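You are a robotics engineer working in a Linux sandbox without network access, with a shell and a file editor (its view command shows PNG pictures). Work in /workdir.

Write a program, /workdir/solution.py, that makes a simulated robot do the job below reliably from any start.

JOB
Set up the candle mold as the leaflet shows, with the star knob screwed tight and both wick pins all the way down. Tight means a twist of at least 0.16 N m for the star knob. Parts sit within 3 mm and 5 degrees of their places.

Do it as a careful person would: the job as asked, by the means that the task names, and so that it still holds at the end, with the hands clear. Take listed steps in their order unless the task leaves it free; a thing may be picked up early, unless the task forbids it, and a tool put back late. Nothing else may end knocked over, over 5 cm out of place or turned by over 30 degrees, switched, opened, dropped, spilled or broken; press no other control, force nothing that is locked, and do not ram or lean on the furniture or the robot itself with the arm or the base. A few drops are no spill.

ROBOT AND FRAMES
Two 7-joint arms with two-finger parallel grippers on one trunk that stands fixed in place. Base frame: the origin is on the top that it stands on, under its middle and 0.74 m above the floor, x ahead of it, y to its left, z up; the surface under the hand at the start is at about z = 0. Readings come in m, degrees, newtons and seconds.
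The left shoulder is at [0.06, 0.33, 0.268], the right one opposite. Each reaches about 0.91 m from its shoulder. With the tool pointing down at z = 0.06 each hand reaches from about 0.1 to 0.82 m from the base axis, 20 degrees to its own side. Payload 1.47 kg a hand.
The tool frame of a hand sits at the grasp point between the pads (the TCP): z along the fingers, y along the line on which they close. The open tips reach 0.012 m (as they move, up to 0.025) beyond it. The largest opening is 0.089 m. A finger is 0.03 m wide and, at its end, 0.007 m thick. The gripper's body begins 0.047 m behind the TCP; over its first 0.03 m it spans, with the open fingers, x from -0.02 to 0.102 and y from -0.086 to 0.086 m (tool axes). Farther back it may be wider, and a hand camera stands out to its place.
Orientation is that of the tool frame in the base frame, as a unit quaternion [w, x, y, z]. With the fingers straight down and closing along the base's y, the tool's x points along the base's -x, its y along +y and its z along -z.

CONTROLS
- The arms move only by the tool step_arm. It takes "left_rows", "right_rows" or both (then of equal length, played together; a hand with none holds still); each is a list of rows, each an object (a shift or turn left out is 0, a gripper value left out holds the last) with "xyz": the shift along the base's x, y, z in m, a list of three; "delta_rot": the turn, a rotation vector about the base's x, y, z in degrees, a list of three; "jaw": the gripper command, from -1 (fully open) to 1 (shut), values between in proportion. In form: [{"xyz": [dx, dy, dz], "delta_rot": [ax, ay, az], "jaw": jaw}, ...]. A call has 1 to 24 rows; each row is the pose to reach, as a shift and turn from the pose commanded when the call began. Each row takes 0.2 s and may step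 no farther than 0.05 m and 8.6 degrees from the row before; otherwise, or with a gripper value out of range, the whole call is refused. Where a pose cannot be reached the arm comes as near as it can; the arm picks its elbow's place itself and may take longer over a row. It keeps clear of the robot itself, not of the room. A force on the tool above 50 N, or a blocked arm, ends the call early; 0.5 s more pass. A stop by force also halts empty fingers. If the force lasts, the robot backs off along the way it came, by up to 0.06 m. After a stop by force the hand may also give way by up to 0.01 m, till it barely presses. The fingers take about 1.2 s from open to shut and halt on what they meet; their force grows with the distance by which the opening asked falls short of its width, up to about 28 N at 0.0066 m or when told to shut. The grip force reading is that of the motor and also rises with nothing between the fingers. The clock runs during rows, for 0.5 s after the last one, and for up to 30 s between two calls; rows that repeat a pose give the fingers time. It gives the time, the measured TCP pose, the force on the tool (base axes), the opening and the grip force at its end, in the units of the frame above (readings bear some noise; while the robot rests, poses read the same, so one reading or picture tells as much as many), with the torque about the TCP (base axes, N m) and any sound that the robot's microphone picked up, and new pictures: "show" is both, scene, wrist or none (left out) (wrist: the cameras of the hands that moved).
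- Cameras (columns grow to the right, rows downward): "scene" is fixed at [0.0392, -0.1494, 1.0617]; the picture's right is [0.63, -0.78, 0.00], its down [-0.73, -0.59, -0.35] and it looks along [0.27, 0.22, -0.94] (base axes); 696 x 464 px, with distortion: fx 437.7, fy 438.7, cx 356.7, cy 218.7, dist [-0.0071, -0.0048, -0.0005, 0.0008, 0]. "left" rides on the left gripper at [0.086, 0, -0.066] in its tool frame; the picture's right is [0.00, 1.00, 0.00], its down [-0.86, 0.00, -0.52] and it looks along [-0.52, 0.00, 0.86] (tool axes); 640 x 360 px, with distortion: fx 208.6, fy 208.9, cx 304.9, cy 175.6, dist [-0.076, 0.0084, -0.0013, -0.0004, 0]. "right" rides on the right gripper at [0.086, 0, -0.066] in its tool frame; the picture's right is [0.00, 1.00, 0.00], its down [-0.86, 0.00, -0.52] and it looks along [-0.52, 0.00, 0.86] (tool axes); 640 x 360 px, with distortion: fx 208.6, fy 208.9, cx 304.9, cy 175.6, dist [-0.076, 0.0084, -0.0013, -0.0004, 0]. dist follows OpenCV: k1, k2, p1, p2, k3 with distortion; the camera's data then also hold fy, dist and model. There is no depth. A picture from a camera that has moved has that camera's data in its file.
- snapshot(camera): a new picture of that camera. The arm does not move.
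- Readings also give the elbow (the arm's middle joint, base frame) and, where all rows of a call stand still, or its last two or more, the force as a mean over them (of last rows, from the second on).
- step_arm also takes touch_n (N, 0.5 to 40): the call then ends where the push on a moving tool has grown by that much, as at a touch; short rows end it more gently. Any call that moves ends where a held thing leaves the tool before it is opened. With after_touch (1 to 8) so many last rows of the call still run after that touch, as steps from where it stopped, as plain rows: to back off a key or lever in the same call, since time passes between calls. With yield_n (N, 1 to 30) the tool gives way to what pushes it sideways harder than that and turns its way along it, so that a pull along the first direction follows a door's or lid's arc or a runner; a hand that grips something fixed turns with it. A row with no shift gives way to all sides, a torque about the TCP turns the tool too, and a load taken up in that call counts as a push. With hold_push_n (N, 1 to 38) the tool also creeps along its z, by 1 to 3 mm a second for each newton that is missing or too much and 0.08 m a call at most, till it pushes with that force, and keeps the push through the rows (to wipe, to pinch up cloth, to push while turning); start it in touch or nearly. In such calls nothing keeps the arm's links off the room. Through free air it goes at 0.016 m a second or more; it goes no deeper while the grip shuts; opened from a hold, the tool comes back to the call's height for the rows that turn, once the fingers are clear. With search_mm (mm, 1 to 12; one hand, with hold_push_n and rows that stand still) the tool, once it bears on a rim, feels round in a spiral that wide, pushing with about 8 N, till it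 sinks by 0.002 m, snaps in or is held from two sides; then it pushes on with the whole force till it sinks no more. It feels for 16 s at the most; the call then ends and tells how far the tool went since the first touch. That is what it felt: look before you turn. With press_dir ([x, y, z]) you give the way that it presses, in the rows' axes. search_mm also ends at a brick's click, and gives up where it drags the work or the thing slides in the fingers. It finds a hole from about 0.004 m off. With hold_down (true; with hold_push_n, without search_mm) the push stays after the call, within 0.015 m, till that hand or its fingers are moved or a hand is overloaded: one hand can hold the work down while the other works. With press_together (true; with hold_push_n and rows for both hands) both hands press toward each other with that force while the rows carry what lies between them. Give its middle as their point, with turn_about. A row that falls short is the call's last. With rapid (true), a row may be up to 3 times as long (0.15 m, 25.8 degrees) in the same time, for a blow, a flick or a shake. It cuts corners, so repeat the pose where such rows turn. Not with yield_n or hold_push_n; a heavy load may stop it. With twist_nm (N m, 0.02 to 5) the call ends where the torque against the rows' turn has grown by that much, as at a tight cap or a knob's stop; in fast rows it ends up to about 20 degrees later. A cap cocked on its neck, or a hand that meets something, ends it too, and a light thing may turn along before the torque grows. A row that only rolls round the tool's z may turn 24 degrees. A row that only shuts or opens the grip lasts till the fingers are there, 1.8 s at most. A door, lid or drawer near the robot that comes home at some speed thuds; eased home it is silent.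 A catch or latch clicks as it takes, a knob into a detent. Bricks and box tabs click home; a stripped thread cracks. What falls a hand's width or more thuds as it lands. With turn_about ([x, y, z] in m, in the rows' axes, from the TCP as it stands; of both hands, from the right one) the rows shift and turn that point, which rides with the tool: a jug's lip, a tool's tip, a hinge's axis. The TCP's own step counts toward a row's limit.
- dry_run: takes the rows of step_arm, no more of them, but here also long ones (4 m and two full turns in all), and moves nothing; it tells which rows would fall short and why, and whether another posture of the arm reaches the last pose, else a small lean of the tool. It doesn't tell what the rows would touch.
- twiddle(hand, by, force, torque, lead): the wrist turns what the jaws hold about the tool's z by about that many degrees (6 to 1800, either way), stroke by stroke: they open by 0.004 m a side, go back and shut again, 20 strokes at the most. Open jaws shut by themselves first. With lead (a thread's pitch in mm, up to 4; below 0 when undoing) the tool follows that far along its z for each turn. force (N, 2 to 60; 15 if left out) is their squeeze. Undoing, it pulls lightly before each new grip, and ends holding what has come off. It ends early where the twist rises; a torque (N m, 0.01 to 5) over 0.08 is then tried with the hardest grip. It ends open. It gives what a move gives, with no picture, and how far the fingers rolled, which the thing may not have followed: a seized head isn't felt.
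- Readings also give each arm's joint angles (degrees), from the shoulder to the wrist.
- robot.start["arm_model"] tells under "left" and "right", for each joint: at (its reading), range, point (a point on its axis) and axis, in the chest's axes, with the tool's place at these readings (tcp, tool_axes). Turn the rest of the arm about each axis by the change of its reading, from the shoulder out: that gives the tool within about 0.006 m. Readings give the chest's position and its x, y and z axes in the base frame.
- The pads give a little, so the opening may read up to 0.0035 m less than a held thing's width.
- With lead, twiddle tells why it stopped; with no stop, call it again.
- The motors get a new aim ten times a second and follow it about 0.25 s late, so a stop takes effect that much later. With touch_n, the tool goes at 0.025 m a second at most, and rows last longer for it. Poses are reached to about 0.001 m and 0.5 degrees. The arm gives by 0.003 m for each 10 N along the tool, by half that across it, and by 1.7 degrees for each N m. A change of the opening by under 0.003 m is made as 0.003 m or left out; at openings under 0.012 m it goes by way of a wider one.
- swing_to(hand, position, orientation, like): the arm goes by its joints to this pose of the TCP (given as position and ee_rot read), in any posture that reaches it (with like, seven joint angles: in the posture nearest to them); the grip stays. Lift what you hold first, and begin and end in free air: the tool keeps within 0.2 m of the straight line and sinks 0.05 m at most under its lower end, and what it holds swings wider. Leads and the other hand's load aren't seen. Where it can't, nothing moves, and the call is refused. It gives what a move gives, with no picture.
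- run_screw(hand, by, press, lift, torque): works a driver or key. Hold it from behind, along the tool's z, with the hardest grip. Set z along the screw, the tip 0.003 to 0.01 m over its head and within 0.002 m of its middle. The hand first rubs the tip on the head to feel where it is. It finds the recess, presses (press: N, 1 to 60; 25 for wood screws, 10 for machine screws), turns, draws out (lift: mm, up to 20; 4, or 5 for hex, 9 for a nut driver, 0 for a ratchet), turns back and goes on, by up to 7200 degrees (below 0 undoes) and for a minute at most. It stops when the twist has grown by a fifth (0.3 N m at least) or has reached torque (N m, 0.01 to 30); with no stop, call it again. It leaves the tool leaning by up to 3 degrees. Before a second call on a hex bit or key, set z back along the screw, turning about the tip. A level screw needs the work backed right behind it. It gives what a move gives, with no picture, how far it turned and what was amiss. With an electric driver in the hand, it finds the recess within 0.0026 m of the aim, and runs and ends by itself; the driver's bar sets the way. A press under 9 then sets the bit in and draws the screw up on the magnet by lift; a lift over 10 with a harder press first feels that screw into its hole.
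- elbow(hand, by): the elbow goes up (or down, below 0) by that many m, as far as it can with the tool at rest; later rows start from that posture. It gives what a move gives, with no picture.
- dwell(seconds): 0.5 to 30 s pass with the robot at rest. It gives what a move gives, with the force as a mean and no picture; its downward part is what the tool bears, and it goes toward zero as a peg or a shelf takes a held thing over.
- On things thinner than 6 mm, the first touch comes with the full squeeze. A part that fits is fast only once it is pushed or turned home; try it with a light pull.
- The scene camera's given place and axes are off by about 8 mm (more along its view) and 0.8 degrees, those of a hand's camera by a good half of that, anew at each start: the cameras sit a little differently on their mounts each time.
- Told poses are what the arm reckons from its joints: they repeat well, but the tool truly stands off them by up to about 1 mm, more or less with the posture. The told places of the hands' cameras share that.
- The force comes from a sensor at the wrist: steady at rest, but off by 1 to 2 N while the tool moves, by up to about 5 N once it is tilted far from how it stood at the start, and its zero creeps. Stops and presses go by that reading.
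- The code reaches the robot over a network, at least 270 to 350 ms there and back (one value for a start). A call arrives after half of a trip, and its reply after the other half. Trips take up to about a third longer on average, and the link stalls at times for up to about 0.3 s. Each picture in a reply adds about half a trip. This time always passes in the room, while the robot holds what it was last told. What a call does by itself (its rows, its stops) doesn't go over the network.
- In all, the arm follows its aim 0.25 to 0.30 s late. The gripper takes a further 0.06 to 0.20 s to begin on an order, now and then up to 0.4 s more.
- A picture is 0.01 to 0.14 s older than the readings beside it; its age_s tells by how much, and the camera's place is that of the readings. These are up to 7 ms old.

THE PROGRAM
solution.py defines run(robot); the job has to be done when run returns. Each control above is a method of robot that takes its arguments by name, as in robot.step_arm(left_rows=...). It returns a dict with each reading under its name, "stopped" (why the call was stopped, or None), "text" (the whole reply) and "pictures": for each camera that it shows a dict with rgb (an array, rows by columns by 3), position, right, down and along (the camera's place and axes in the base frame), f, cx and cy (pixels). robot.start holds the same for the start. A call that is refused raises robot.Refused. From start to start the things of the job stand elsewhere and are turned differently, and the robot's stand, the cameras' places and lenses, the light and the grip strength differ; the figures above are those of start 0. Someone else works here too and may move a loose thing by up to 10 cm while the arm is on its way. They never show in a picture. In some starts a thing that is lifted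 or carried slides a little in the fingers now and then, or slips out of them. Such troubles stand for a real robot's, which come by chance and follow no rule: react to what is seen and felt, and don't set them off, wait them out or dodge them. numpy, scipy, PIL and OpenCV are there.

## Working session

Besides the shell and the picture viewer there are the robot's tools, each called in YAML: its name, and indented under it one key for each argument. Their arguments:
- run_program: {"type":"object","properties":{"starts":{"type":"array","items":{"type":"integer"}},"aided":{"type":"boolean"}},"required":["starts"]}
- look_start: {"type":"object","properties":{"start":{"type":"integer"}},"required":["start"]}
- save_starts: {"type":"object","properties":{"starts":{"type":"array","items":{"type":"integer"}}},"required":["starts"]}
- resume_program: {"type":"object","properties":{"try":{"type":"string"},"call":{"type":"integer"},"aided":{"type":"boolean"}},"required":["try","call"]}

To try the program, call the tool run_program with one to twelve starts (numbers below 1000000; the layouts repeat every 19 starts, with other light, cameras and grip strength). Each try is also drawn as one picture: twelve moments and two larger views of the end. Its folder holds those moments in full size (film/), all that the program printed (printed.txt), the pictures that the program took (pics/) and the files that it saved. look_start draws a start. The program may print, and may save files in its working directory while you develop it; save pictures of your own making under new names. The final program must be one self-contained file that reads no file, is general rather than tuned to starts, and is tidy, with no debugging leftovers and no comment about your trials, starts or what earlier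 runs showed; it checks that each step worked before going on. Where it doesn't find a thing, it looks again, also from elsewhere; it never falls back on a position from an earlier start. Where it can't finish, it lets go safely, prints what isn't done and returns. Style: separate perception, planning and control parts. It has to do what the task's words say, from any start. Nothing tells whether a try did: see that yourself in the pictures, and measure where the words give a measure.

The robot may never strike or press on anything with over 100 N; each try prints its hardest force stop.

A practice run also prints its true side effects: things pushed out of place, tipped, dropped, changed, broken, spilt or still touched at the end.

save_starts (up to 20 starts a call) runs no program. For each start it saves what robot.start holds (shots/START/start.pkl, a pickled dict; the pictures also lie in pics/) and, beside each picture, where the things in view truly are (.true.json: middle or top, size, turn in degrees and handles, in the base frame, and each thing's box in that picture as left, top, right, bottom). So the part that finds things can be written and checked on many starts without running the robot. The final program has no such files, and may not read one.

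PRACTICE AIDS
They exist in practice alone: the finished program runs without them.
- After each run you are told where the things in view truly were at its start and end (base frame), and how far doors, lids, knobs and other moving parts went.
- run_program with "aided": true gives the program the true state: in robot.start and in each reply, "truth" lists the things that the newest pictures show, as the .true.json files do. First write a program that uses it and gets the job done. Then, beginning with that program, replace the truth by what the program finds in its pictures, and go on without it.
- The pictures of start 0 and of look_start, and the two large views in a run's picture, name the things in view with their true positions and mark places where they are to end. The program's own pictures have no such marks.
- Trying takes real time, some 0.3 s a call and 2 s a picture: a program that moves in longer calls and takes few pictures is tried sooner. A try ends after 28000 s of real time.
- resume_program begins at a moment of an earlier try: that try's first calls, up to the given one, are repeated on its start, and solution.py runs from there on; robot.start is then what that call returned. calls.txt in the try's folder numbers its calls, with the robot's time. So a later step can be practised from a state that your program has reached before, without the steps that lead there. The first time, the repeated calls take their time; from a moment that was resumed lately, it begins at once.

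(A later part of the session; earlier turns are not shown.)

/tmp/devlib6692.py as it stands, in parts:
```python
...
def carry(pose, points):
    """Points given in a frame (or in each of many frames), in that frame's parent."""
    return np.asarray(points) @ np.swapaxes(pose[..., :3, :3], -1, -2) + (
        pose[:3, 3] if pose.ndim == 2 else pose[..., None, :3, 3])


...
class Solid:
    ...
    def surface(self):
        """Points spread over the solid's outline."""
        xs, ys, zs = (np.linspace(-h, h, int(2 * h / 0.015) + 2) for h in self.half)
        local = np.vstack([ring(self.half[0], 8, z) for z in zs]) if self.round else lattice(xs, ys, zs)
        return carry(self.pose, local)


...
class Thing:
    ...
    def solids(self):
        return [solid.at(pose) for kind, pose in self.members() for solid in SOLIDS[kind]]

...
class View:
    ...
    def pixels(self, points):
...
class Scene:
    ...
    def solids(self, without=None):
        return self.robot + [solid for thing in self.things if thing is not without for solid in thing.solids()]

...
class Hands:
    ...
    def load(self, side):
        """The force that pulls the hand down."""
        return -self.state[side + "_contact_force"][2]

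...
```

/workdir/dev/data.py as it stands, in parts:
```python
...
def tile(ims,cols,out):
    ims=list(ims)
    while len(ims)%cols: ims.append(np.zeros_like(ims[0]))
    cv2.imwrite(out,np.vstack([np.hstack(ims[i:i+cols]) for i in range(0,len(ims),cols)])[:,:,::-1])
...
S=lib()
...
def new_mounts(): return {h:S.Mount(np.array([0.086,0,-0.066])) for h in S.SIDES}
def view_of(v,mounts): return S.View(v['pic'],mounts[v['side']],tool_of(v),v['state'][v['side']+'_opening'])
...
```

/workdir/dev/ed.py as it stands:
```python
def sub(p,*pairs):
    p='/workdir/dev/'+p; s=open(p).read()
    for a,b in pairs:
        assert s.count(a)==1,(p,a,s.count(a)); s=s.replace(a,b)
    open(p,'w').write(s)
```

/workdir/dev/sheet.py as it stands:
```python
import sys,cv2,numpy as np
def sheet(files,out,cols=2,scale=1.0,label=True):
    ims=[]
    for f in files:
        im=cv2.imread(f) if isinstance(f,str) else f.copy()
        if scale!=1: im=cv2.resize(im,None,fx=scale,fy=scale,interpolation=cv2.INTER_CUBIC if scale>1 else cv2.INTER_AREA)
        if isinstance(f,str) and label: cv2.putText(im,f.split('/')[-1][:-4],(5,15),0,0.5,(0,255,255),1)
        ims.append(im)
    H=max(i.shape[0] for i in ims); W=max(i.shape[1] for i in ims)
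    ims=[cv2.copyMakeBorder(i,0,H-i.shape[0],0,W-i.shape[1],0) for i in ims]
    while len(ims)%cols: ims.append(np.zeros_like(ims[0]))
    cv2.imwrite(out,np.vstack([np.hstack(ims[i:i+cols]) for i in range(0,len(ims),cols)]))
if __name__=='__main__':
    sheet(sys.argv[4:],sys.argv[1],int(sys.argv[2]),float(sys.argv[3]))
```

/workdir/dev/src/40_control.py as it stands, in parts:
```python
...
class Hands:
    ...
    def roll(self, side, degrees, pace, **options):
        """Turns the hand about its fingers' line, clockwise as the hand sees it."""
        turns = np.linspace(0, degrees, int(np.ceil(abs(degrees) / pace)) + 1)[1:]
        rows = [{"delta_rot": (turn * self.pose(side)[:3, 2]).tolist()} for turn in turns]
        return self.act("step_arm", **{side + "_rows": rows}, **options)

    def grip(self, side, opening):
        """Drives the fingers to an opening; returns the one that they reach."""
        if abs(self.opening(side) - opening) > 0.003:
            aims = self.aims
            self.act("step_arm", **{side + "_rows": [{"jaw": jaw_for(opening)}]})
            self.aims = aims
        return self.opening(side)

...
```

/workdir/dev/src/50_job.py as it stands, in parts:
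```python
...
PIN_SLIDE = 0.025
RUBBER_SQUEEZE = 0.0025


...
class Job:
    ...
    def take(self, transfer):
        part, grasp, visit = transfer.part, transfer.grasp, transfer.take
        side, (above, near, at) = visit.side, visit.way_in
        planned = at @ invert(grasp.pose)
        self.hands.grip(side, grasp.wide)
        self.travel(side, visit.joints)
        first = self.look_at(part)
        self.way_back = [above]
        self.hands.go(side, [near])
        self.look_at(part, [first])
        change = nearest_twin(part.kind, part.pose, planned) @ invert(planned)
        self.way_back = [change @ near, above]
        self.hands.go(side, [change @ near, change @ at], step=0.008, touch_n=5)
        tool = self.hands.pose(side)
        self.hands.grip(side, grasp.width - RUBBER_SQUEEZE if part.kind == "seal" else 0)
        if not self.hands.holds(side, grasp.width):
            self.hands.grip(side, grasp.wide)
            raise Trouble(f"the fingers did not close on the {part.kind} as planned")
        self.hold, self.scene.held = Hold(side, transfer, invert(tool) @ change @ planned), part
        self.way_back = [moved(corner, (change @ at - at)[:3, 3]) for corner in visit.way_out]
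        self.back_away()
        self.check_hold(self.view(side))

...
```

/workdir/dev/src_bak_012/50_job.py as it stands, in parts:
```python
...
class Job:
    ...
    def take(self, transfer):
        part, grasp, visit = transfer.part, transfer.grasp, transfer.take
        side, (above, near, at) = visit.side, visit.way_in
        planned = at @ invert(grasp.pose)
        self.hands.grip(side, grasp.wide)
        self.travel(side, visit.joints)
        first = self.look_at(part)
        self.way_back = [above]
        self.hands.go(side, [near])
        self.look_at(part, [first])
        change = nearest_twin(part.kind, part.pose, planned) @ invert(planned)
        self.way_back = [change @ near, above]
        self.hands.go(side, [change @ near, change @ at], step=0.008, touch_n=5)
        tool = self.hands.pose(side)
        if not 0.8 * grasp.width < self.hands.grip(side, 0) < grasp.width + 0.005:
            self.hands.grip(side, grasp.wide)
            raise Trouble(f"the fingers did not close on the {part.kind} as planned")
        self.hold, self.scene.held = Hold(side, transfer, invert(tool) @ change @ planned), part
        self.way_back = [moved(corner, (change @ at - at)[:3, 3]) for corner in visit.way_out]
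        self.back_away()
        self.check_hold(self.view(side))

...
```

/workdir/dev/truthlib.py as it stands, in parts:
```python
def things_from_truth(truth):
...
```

```bash
cd /workdir/runs; for r in 017_start39 017_start40 017_start41 017_start47; do echo == $r; grep -A1 -B0 'jaw=-0.0[0-9]\|jaw=0.0[0-9]' $r/log.txt | grep -v '^--' | cut -c1-190 | sed 's/xyz=\[[^]]*\]//; s/delta_rot=\[[^]]*\]//' | head -14; done; echo; grep -h -A1 'jaw=1.0' 012_start19/log.txt 012_start21/log.txt 012_start34/log.txt | grep -v '^--' | grep 'op4[0-9]' | cut -c1-170 | head -12
```

```text
== 017_start39
   c37 t97 step_ l 1x jaw=-0.07  -> [310.2, 99.4, 34.0] F[0.1, 0.0, 0.2] Tz-0.01 op48.5/4 
   c38 t99 step_ l 4x    -> [310.3, 99.4, 171.9] F[0.1, 0.3, -0.4] Tz-0.01 op48.5/3 
   c49 t118 step_ l 1x jaw=-0.07  -> [684.4, 93.3, 37.0] F[0.1, 0.5, 0.4] Tz-0.01 op49.2/4 
   c50 t120 step_ l 4x    -> [684.0, 93.7, 174.0] F[0.4, 0.2, -0.2] Tz-0.02 op49.2/4 
   c73 t156 step_ l 1x jaw=-0.07  -> [465.1, 45.2, 38.0] F[-0.3, 0.9, 1.3] Tz-0.02 op48.5/3 stopped in row 1 (left hand): the held thing left the tool; the commanded pose is now the measured
   c74 t157 step_ l 1x jaw=-0.53  -> [465.1, 45.3, 37.9] F[0.0, 0.6, 0.1] Tz-0.01 op68.3/0 
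   c85 t182 step_ r 1x jaw=0.09  -> [462.2, 44.3, 45.4] F[-0.4, 0.3, 0.2] Tz0.0 op40.9/0 
   c86 t184 step_ r 1x jaw=-0.37  -> [462.1, 45.1, 45.3] F[-0.4, 0.4, 0.4] Tz0.0 op60.7/0 
   c93 t201 step_ r 1x jaw=0.09  -> [459.6, 48.0, 46.1] F[-0.5, 0.2, 2.5] Tz-0.01 op38.9/10 
   c94 t202 step_ r 5x    -> [459.7, 46.7, 54.4] F[-0.3, 0.2, 0.2] Tz0.0 op41.3/2 stopped in row 1 (right hand): the held thing left the to
   c109 t253 step_ l 1x jaw=-0.07  -> [464.8, 43.5, 40.4] F[0.1, 3.3, 5.9] Tz-0.07 op48.8/3 
   c110 t255 step_ l 1x jaw=-0.53  -> [463.5, 43.1, 37.7] F[0.2, -0.2, 0.3] Tz-0.01 op67.7/0 
   c118 t271 step_ l 1x jaw=0.09  -> [460.3, 46.9, 43.3] F[-1.4, 0.8, 3.0] Tz0.03 op45.5/15 
   c119 t272 step_ l 5x    -> [460.0, 46.5, 179.2] F[0.0, 0.2, -0.2] Tz-0.01 op45.5/16 
== 017_start40
   c37 t97 step_ l 1x jaw=-0.07  -> [318.4, -95.8, 34.2] F[0.2, 0.0, 0.3] Tz0.0 op47.9/2 
   c38 t98 step_ l 1x jaw=-0.53  -> [318.4, -95.8, 34.2] F[0.3, -0.1, 0.2] Tz0.0 op67.7/0 
   c48 t119 step_ r 1x jaw=-0.07  -> [317.1, -94.6, 33.4] F[0.3, 0.2, -0.3] Tz0.0 op49.3/2 
   c49 t120 step_ r 1x jaw=-0.53  -> [317.1, -94.6, 33.3] F[0.3, 0.2, -0.4] Tz0.0 op68.0/0 
   c58 t140 step_ l 1x jaw=-0.07  -> [700.8, 28.3, 37.0] F[0.5, -0.2, 0.4] Tz-0.01 op49.3/2 
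   c59 t141 step_ l 1x jaw=-0.53  -> [700.8, 28.3, 36.9] F[0.4, -0.1, 0.1] Tz0.0 op68.0/0 
   c68 t160 step_ r 1x jaw=-0.07  -> [316.9, -94.4, 36.8] F[0.7, 0.3, 0.3] Tz0.01 op49.3/4 
   c69 t162 step_ r 4x    -> [316.7, -94.0, 176.4] F[0.3, 0.4, -0.5] Tz0.0 op49.3/3 
   c91 t200 step_ l 1x jaw=0.09  -> [698.0, 32.7, 44.3] F[0.0, -0.4, 2.7] Tz-0.02 op44.3/8 
   c92 t202 step_ l 4x    -> [697.0, 33.1, 176.2] F[0.3, 0.0, -0.6] Tz-0.03 op43.9/8 
== 017_start41
   c38 t96 step_ l 1x jaw=-0.07  -> [267.4, -96.2, 34.4] F[0.2, -0.3, 0.6] Tz-0.01 op49.3/2 
   c39 t98 step_ l 1x jaw=-0.53  -> [267.3, -96.3, 34.4] F[0.2, -0.1, 0.3] Tz0.0 op68.0/0 
   c50 t121 step_ r 1x jaw=-0.07  -> [661.9, -84.2, 35.4] F[0.2, 0.1, 0.3] Tz-0.01 op48.8/2 
   c51 t123 step_ r 1x jaw=-0.53  -> [661.8, -84.2, 35.3] F[0.3, 0.1, 0.2] Tz0.0 op67.5/0 
   c58 t136 step_ r 1x jaw=-0.07  -> [661.3, -84.2, 37.0] F[0.4, 0.0, 0.1] Tz0.01 op48.8/2 
   c59 t137 step_ r 1x jaw=-0.53  -> [661.3, -84.2, 37.0] F[0.4, 0.1, 0.2] Tz0.0 op68.5/0 
   c69 t162 step_ l 1x jaw=-0.07  -> [267.7, -97.1, 36.6] F[0.2, 0.2, 0.3] Tz-0.02 op48.8/2 
   c70 t164 step_ l 1x jaw=-0.53  -> [267.7, -97.2, 36.6] F[0.3, -0.2, 0.3] Tz-0.01 op67.5/0 
   c77 t176 step_ l 1x jaw=-0.07  -> [266.8, -96.4, 35.0] F[0.1, -0.3, 0.6] Tz0.02 op48.8/2 
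   c78 t178 step_ l 1x jaw=-0.53  -> [266.6, -96.1, 35.0] F[0.1, -0.2, 0.2] Tz0.01 op68.5/0 
   c88 t197 step_ r 1x jaw=-0.07  -> [661.9, -84.2, 35.3] F[0.5, -0.2, 0.5] Tz0.0 op48.5/3 
   c89 t198 step_ r 1x jaw=-0.53  -> [661.9, -84.2, 35.2] F[0.5, -0.1, 0.3] Tz0.01 op68.5/0 
   c96 t213 step_ r 1x jaw=-0.07  -> [661.6, -84.0, 38.2] F[1.0, 0.2, 0.7] Tz0.03 op48.8/4 
   c97 t215 step_ r 4x    -> [661.6, -84.4, 176.8] F[0.5, 0.1, -0.1] Tz0.02 op48.8/4 
== 017_start47
   c35 t89 step_ r 1x jaw=-0.07  -> [683.3, -95.3, 34.6] F[-0.4, -0.5, -0.2] Tz0.0 op49.9/0 
   c36 t91 step_ r 1x jaw=-0.53  -> [683.8, -95.2, 34.7] F[0.1, -0.5, 0.3] Tz0.0 op67.6/0 
   c43 t105 step_ r 1x jaw=-0.07  -> [683.7, -95.4, 37.3] F[-0.2, 0.2, 0.0] Tz0.0 op49.2/4 
   c44 t107 step_ r 4x    -> [683.2, -94.8, 175.9] F[-0.2, -0.4, -0.1] Tz-0.01 op49.2/3 
   c55 t126 step_ r 1x jaw=-0.07  -> [317.6, -93.9, 38.1] F[-0.4, 0.0, 0.3] Tz0.0 op48.8/4 
   c56 t128 step_ r 4x    -> [317.1, -94.6, 175.6] F[-0.4, -0.1, -0.4] Tz0.0 op48.8/4 
   c87 t177 step_ r 1x jaw=-0.07  -> [528.2, -59.5, 39.8] F[-0.6, -0.1, -0.1] Tz0.0 op49.2/4 
   c88 t179 step_ r 5x   -> [527.4, -59.3, 174.3] F[-0.3, 0.4, -0.7] Tz0.0 op49.2/4 
   c109 t211 step_ l 1x jaw=-0.07  -> [459.1, -159.4, 26.4] F[-0.3, 0.6, 0.6] Tz-0.01 op47.6/13 
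   c110 t213 step_ l 5x    -> [459.2, -159.4, 48.1] F[0.1, 0.0, 0.0] Tz-0.01 op47.1/0 stopped in row 2 (left hand): the held thing left the 
   c125 t236 step_ l 1x jaw=-0.07  -> [399.0, -219.9, 25.6] F[-0.1, 0.0, 0.7] Tz-0.01 op49.2/3 
   c126 t238 step_ l 5x   -> [398.3, -219.1, 174.5] F[0.0, -0.1, -0.6] Tz-0.01 op49.2/4 

   c34 t96 step_ r 1x jaw=1.0  -> [201.6, -83.6, 35.6] F[-0.7, -1.7, 4.5] Tz0.01 op45.2 
   c35 t98 step_ r 4x xyz=[0.0, 0.0, 139.7] delta_rot=[0.61, -0.55, -0.11]  -> [201.9, -83.3, 174.5] F[0.0, 0.1, 0.0] Tz0.01 op44.8 
   c53 t135 step_ r 1x jaw=1.0  -> [205.3, 278.9, 39.7] F[0.0, -1.1, 3.1] Tz0.02 op45.6 
   c54 t137 step_ r 5x xyz=[-21.0, -87.5, 136.3] delta_rot=[0.01, 0.14, -0.17]  -> [184.5, 190.9, 174.9] F[0.5, -0.7, 0.4] Tz0.04 op45.6 
   c81 t180 step_ l 1x jaw=1.0  -> [266.5, 369.4, 86.4] F[-0.2, 0.1, 0.2] Tz0.02 op48.8 
   c82 t182 step_ l 4x xyz=[0.0, 0.0, 136.5] delta_rot=[0.01, -0.01, -0.11]  -> [266.3, 369.8, 223.1] F[0.0, 0.1, -0.4] Tz0.01 op48.8 
   c106 t233 step_ r 1x jaw=1.0  -> [376.9, -221.7, 28.6] F[-0.3, -0.2, 0.4] Tz0.01 op48.5 
   c107 t235 step_ r 5x xyz=[0.0, 0.0, 145.5] delta_rot=[-0.05, 0.21, 0.12]  -> [376.3, -221.7, 174.8] F[-0.2, -0.3, -1.1] Tz0.02 op48.5 
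   c37 t100 step_ l 1x jaw=1.0  -> [318.0, -95.5, 35.6] F[-0.1, 0.7, 2.1] Tz0.01 op45.3 
   c38 t102 step_ l 5x xyz=[0.0, 0.0, 140.4] delta_rot=[-0.63, -0.86, 0.01]  -> [318.0, -95.3, 175.2] F[-0.1, 0.2, -0.4] Tz0.01 op45.3 
   c56 t132 step_ l 1x jaw=1.0  -> [700.8, 28.7, 38.1] F[0.3, 0.1, 2.3] Tz-0.02 op45.3 
   c57 t134 step_ l 4x xyz=[0.0, 0.0, 138.1] delta_rot=[-0.0, -0.01, 0.25]  -> [700.6, 28.4, 175.2] F[0.3, 0.4, -0.5] Tz-0.02 op45.3 
```

View /workdir/runs/017_start44/film.png

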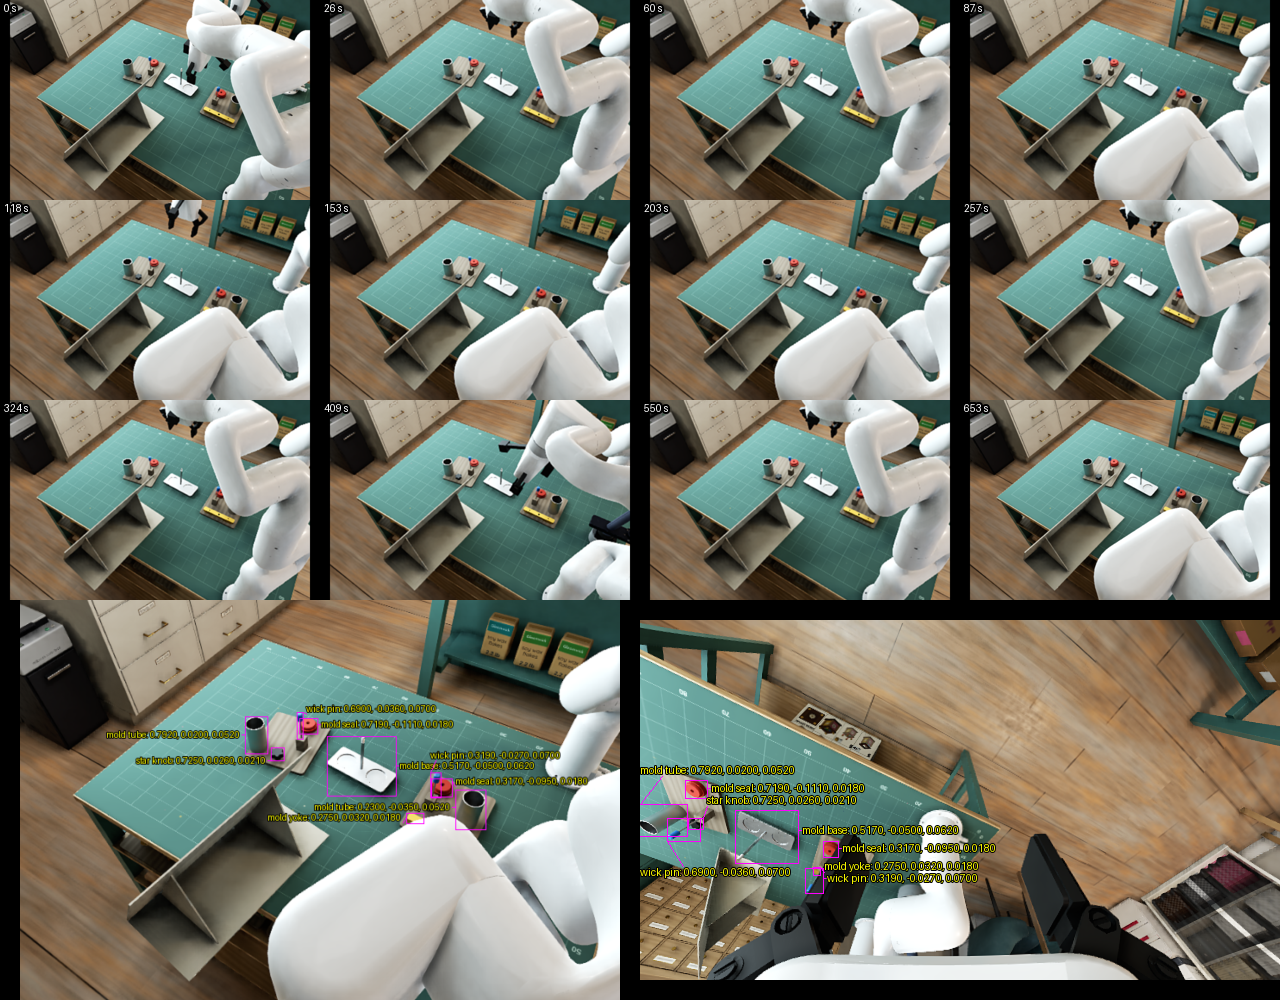

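```bash
cd /workdir/runs; grep -v '^   c.*view' 017_start49/log.txt | cut -c1-200 | sed 's/delta_rot=\[[^]]*\]//' | awk '/>> take/{n++} n>=6' | head -60; cd ../shots; python3 - <<'EOF'
import glob,json
for k in range(39):
    L=[x for f in glob.glob(f'{k}/pics/*.true.json') for x in json.load(open(f))['things'] if 'leaflet' in x['name']]
    if L: print(k,k%19,L[0]['centre'],L[0]['yaw'],end=' | ')
EOF
```

```text
>> take ('se:r-20', 3.0)
   c79 t181 swing r   -> [717.7, -133.4, 174.5] F[-0.6, 0.3, -0.5] Tz-0.01 op67.9/0 
>> look_at 
<< look_at ('seal', ([-0.5, 1.3, 0.2], 1.0, 0, -0.1), 0.97)
   c81 t183 step_ r 3x xyz=[0.0, 0.0, -95.7]  -> [717.9, -133.7, 78.7] F[-0.6, 0.1, -0.2] Tz0.0 op67.9/0 
>> look_at 
<< look_at ('seal', ([-0.1, 0.3, -0.0], 0.7, 0, -0.1), 0.97)
   c83 t187 step_ r 6x xyz=[9.5, 8.9, -40.9]  {'touch_n': 5} -> [727.7, -124.1, 38.6] F[-0.6, 0.2, 0.3] Tz-0.01 op67.9/0 
   c84 t188 step_ r 1x jaw=-0.07  -> [727.7, -124.2, 38.4] F[-1.0, -0.4, 0.3] Tz0.0 op49.1/4 
   c85 t190 step_ r 4x xyz=[0.0, 0.0, 133.4]   -> [727.5, -125.3, 171.1] F[-0.6, -0.1, -1.0] Tz0.02 op49.1/4 
>> check_hold 
<< check_hold (([-0.5, -0.6, 0.6], 0.6, 1, -20.1), [0.76, 0.85, 0.85, 0.85])
>> deliver 
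   c87 t194 swing r   -> [526.6, -48.5, 175.1] F[-0.5, -0.2, -0.1] Tz-0.01 op49.1/4 
>> insert 
>> sight 
>> look_at 
>> check_hold 
<< check_hold (([0.7, -0.3, 0.6], 0.1, 1, -19.5), [0.87, 0.86, 0.86, 0.87])
<< look_at ('base', ([-0.0, 0.5, 0.3], 0.0, 0, 0.4), 0.82)
<< sight ([526.8, -47.6, 38.8], [9.8, -0.2, 26.8])
   c89 t197 step_ r 9x xyz=[0.1, 0.6, -124.2]   -> [526.7, -47.9, 50.7] F[-0.5, -0.1, 0.1] Tz0.0 op49.1/3 
>> sight 
>> look_at 
>> check_hold 
<< check_hold (([1.8, 0.2, 1.2], 0.1, 1, -19.7), [0.78, 0.77, 0.78, 0.8])
<< look_at ('base', ([-0.1, 0.5, 0.5], 0.0, 0, 0.4), 0.67)
<< sight ([526.8, -47.5, 39.0], [9.8, -0.1, 26.8])
   c91 t198 step_ r 1x xyz=[-0.0, 0.1, -6.8]   -> [527.0, -47.6, 43.8] F[-0.4, 0.1, 0.1] Tz0.0 op49.1/4 
>> lower 
   c92 t201 step_ r 7x xyz=[0.0, 0.0, -6.8] {'touch_n': 3} -> [527.3, -47.3, 41.4] F[-0.5, 0.2, 1.2] Tz0.01 op47.6/12 stopped in row 7 (right hand): the force on the tool changed by as much as was ask
   c93 t202 step_ r 3x xyz=[0.0, 0.0, 0.0] {'hold_push_n': 5} -> [527.4, -47.2, 41.2] F[-1.5, -1.6, 6.2] Tz0.05 op49.1/4 
<< lower 2.2
   c94 t204 step_ r 1x jaw=-0.53  -> [527.3, -47.1, 41.2] F[-0.6, 0.1, 0.1] Tz0.0 op68.3/0 
   c95 t205 step_ r 2x xyz=[12.3, -5.3, 37.7]  -> [539.0, -53.0, 76.7] F[-0.4, -0.1, 0.5] Tz0.0 op68.3/0 
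report seal 0.86 [0.3, 0.3, 0.0] 1.9
   c97 t207 step_ r 3x xyz=[0.4, -0.4, 98.3]   -> [538.9, -53.4, 174.4] F[-0.5, 0.3, 0.0] Tz0.02 op68.3/0 
>> fetch 
<< fetch 98
>> take ('se:l60', 11.8)
   c98 t240 step_ l 1x jaw=-0.37  -> [200.1, 600.0, 399.7] F[0.1, 0.3, 0.2] Tz-0.01 op61.2/0  SOUND thud, thud, thud
   c99 t242 swing r   -> [455.2, -444.1, 426.2] F[-0.1, 0.0, 0.6] Tz0.02 op68.3/0 
   c100 t243 swing r   -> [198.9, -600.0, 399.4] F[-0.4, 0.2, 0.2] Tz0.01 op68.3/0 
   c101 t246 swing l   -> [542.7, 54.7, 375.5] F[0.1, 0.6, -0.1] Tz-0.04 op61.2/0 
   c102 t249 swing l   -> [186.2, 195.3, 174.7] F[0.9, 0.4, 0.9] Tz0.0 op61.2/0 
>> look_at 
!! look_at Moved things at the seal are not as they were
!! take Moved things at the seal are not as they were
>> search 
   c105 t255 swing l   -> [285.6, 28.6, 370.9] F[0.2, 0.0, 0.0] Tz-0.01 op61.2/0 
   c106 t257 swing l   -> [320.2, 199.9, 380.6] F[0.5, 0.3, 0.2] Tz-0.02 op61.2/0 
   c108 t262 swing l   -> [500.0, -0.8, 379.2] F[0.2, 0.3, -0.3] Tz-0.01 op61.2/0 
   c110 t268 swing l   -> [399.9, 300.0, 380.3] F[0.4, 0.0, 0.8] Tz0.0 op61.2/0 
   c112 t272 swing l   -> [550.3, 100.0, 379.7] F[0.8, 0.1, 0.6] Tz-0.01 op61.2/0 
   c114 t278 swing l   -> [399.8, 100.2, 379.9] F[0.6, -0.2, 0.4] Tz-0.01 op61.2/0 
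   c116 t284 swing l   -> [199.7, 599.9, 400.1] F[0.8, 0.3, 0.4] Tz-0.01 op61.2/0 
   c117 t287 swing r   -> [319.6, -199.5, 380.2] F[-0.1, 0.0, 0.6] Tz0.02 op68.3/0 
   c119 t291 swing r   -> [500.6, 0.8, 379.8] F[-0.8, 0.1, 0.2] Tz0.0 op68.3/0 
   c121 t297 swing r   -> [400.3, -300.0, 380.1] F[0.6, 0.3, 0.3] Tz-0.02 op68.3/0 
   c123 t302 swing r   -> [550.2, -99.7, 379.5] F[-0.3, -0.1, 0.3] Tz0.01 op68.3/0 
0 0 [0.532, 0.119, 0.133] -82.0 | 1 1 [0.596, -0.202, 0.133] 171.0 | 2 2 [0.544, 0.224, 0.133] -11.0 | 3 3 [0.539, 0.223, 0.133] -11.0 | 4 4 [0.562, 0.195, 0.133] -5.0 | 5 5 [0.581, -0.221, 0.133] 169.0 | 6 6 [0.606, 0.357, 0.133] 83.0 | 7 7 [0.505, 0.151, 0.133] -83.0 | 8 8 [0.505, -0.004, 0.133] -91.0 | 9 9 [0.549, 0.199, 0.133] -9.0 | 10 10 [0.518, 0.163, 0.133] -89.0 | 11 11 [0.599, 0.2, 0.133] 4.0 | 13 13 [0.581, 0.185, 0.133] 0.0 | 14 14 [0.492, 0.151, 0.133] -85.0 | 15 15 [0.497, 0.131, 0.133] -89.0 | 16 16 [0.606, -0.19, 0.133] 176.0 | 17 17 [0.551, 0.185, 0.133] 4.0 | 18 18 [0.532, 0.073, 0.133] -85.0 | 19 0 [0.532, 0.119, 0.133] -82.0 | 20 1 [0.596, -0.202, 0.133] 171.0 | 21 2 [0.544, 0.224, 0.133] -11.0 | 22 3 [0.539, 0.223, 0.133] -11.0 | 23 4 [0.562, 0.195, 0.133] -5.0 | 24 5 [0.581, -0.221, 0.133] 169.0 | 25 6 [0.606, 0.357, 0.133] 83.0 | 26 7 [0.505, 0.151, 0.133] -83.0 | 27 8 [0.505, -0.004, 0.133] -91.0 | 28 9 [0.549, 0.199, 0.133] -9.0 | 29 10 [0.518, 0.163, 0.133] -89.0 | 30 11 [0.599, 0.2, 0.133] 4.0 | 32 13 [0.581, 0.185, 0.133] 0.0 | 33 14 [0.492, 0.151, 0.133] -85.0 | 34 15 [0.497, 0.131, 0.133] -89.0 | 35 16 [0.606, -0.19, 0.133] 176.0 | 36 17 [0.551, 0.185, 0.133] 4.0 | 37 18 [0.532, 0.073, 0.133] -85.0 | 38 0 [0.532, 0.119, 0.133] -82.0 | 
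```

save_starts:
  starts: [44,100,101,102,103,104,105,106,108,109,110,111,112,113,114,115,116,117,118,119]

```text
shots/44: start.pkl, pics/000_scene.true.json, pics/000_right.true.json, pics/000_left.true.json
shots/100: start.pkl, pics/000_scene.true.json, pics/000_right.true.json, pics/000_left.true.json
shots/101: start.pkl, pics/000_scene.true.json, pics/000_right.true.json, pics/000_left.true.json
shots/102: start.pkl, pics/000_scene.true.json, pics/000_right.true.json, pics/000_left.true.json
shots/103: start.pkl, pics/000_scene.true.json, pics/000_right.true.json, pics/000_left.true.json
shots/104: start.pkl, pics/000_scene.true.json, pics/000_right.true.json, pics/000_left.true.json
shots/105: start.pkl, pics/000_scene.true.json, pics/000_right.true.json, pics/000_left.true.json
shots/106: start.pkl, pics/000_scene.true.json, pics/000_right.true.json, pics/000_left.true.json
shots/108: start.pkl, pics/000_scene.true.json, pics/000_right.true.json, pics/000_left.true.json
shots/109: start.pkl, pics/000_scene.true.json, pics/000_right.true.json, pics/000_left.true.json
shots/110: start.pkl, pics/000_scene.true.json, pics/000_right.true.json, pics/000_left.true.json
shots/111: start.pkl, pics/000_scene.true.json, pics/000_right.true.json, pics/000_left.true.json
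shots/112: start.pkl, pics/000_scene.true.json, pics/000_right.true.json, pics/000_left.true.json
shots/113: start.pkl, pics/000_scene.true.json, pics/000_right.true.json, pics/000_left.true.json
shots/114: start.pkl, pics/000_scene.true.json, pics/000_right.true.json, pics/000_left.true.json
shots/115: start.pkl, pics/000_scene.true.json, pics/000_right.true.json, pics/000_left.true.json
shots/116: start.pkl, pics/000_scene.true.json, pics/000_right.true.json, pics/000_left.true.json
shots/117: start.pkl, pics/000_scene.true.json, pics/000_right.true.json, pics/000_left.true.json
shots/118: start.pkl, pics/000_scene.true.json, pics/000_right.true.json, pics/000_left.true.json
shots/119: start.pkl, pics/000_scene.true.json, pics/000_right.true.json, pics/000_left.true.json
```

```bash
cd /workdir/dev; export OMP_NUM_THREADS=1; cat > s7.py <<'EOF'
from data import *
fs=sorted(glob.glob('/workdir/runs/017_start44/view*.pkl'))[:4]; V=[pickle.load(open(f,'rb')) for f in fs]; M=new_mounts(); W=[view_of(v,M) for v in V]
T=[t for v in V for t in S.things_from_truth(v['truth']) if t.kind=='leaflet']; print([t.raw for t in T][:1])
ims=[]
for w in W:
    im=w.rgb.copy()
    for s in T[0].solids():
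        for u in w.pixels(s.surface()[::3]): cv2.circle(im,tuple(np.round(u).astype(int).tolist()),0,(255,0,255),-1)
    ims.append(w.rgb)
tile(ims,2,'/tmp/a.png')
EOF
python3 s7.py; cat truthlib.py
```

```text
[{'centre': [0.606, 0.357, 0.133], 'yaw': 83.0, 'tilt': 0}]

def things_from_truth(truth):
    out=[]
    for t in truth:
        kind=t['name'].split()[-1]; c=np.array(t['centre']); R=spin('z',t['yaw'])
        if kind=='leaflet': T=shift(c[0],c[1])@R@shift(y=-0.0965)
        elif kind=='board': T=shift(c[0],c[1])@R
        else: T=shift(*c)@R@spin('x',t['tilt'] if t['tilt']>3 else 0)@shift(z=-t['size'][2]/2)
        out.append(Thing(kind,T)); out[-1].centre=c; out[-1].height=t['size'][2]; out[-1].raw={k:t[k] for k in('centre','yaw','tilt')}
        if kind=='pin' and abs(c[2]-0.07)<0.003: out.append(Thing('holder',shift(c[0],c[1])))
    return out
```

View /tmp/a.png

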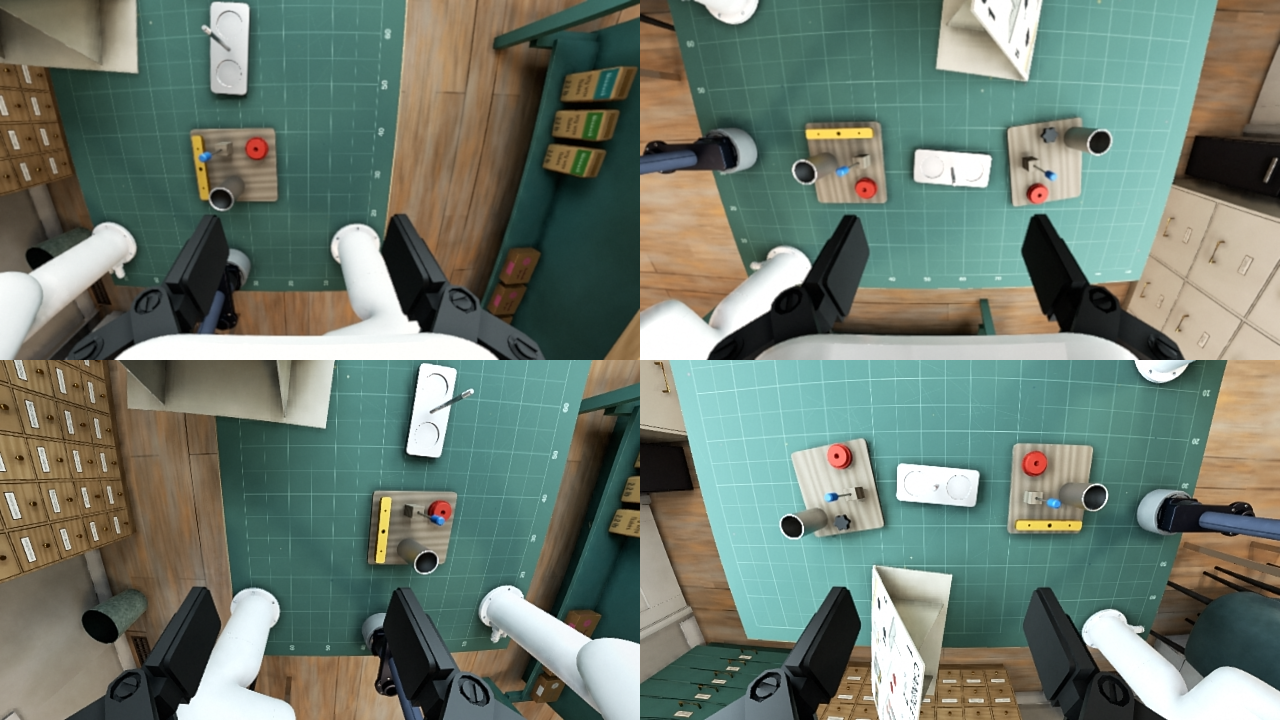

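```bash
cd /workdir/dev; export OMP_NUM_THREADS=1; python3 - <<'EOF'
from ed import sub
sub('src/50_job.py',('RUBBER_SQUEEZE = 0.0025\n',''),('self.hands.grip(side, grasp.width - RUBBER_SQUEEZE if part.kind == "seal" else 0)','self.hands.grip(side, 0)'))
EOF
grep -n "holds\|def slipped" -A2 src_bak_012/40_control.py src_bak_012/50_job.py | head -30; grep -n "opening(\|grip(side, 0)" src_bak_012/50_job.py
cat > s7.py <<'EOF'
from data import *
fs=sorted(glob.glob('/workdir/runs/017_start44/view*.pkl'))[:4]; V=[pickle.load(open(f,'rb')) for f in fs]; M=new_mounts(); W=[view_of(v,M) for v in V]
T=[t for v in V for t in S.things_from_truth(v['truth']) if t.kind=='leaflet'][0]
ims=[]; Z=3
for w in W:
    c=w.pixels(S.carry(T.pose,[[0,0.09,0.05]]))[0]; x0=int(np.clip(c[0]-110,0,420)); y0=int(np.clip(c[1]-80,0,200))
    im=cv2.resize(w.rgb[y0:y0+160,x0:x0+220],None,fx=Z,fy=Z,interpolation=cv2.INTER_CUBIC)
    def poly(P,col):
        P=np.array(P,float); Q=np.vstack([np.linspace(a,b,12) for a,b in zip(P,np.roll(P,-1,0))])
        for u in (w.pixels(S.carry(T.pose,Q))-(x0,y0)+0.5)*Z-0.5: cv2.circle(im,tuple(np.round(u).astype(int).tolist()),1,col,-1)
    poly([(-.21,0,0),(.21,0,0),(.21,.193,0),(-.21,.193,0)],(255,0,255)); s,c_=0.297*np.sin(np.radians(27)),0.297*np.cos(np.radians(27))
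    poly([(-.21,0,0),(.21,0,0),(.21,s,c_),(-.21,s,c_)],(255,0,0))
    for x in(-0.126,0.126): poly([(x,0,0),(x,0.18,0),(x,s*0.75,c_*0.75)],(0,0,255))
    ims.append(im)
tile(ims,2,'/tmp/a.png')
EOF
python3 s7.py; grep -h -A12 leaflet ../shots/44/pics/000_scene.true.json | tr -d ' \n' | cut -c1-400
```

```text
src_bak_012/50_job.py:124:        """Measures the target, its neighbours and what the hand holds; ends the try if any has moved."""
src_bak_012/50_job.py-125-        view = self.view(self.side)
src_bak_012/50_job.py-126-        if self.hold:
--
src_bak_012/50_job.py:134:    def slipped(self):
src_bak_012/50_job.py-135-        return self.hold is not None and self.hands.opening(self.hold.side) < 0.6 * self.hold.transfer.grasp.width
src_bak_012/50_job.py-136-
50:            path = len(barred) < 5 and Route(space, hands.joints(side), goal, hands.opening(side), load, barred).find()
73:        return View(self.hands.picture(side), self.mounts[side], self.hands.pose(side), self.hands.opening(side))
135:        return self.hold is not None and self.hands.opening(self.hold.side) < 0.6 * self.hold.transfer.grasp.width
141:        if not self.scene.measure_held(view, tool, self.hands.opening(self.hold.side)):
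159:        if not 0.8 * grasp.width < self.hands.grip(side, 0) < grasp.width + 0.005:
{"time_s":0.0,"things":[{"name":"moldbase","centre":[0.517,-0.05,0.062],"size":[0.17,0.076,0.124],"yaw":-5.0,"tilt":0,"foot_top_z":[0.0,0.124],"box":[356,158,436,227]},{"name":"moldseal","centre":[0.317,-0.095,0.018],"size":[0.05,0.05,0.018],"yaw":0.0,"tilt":0,"foot_top_z":[0.009,0.027],"box":[477,207,501,228]},{"name":"moldtube","centre":[0.23,-0.035,0.052],"size":[0.049,0.049,0.085],"yaw":0.0,"t
```

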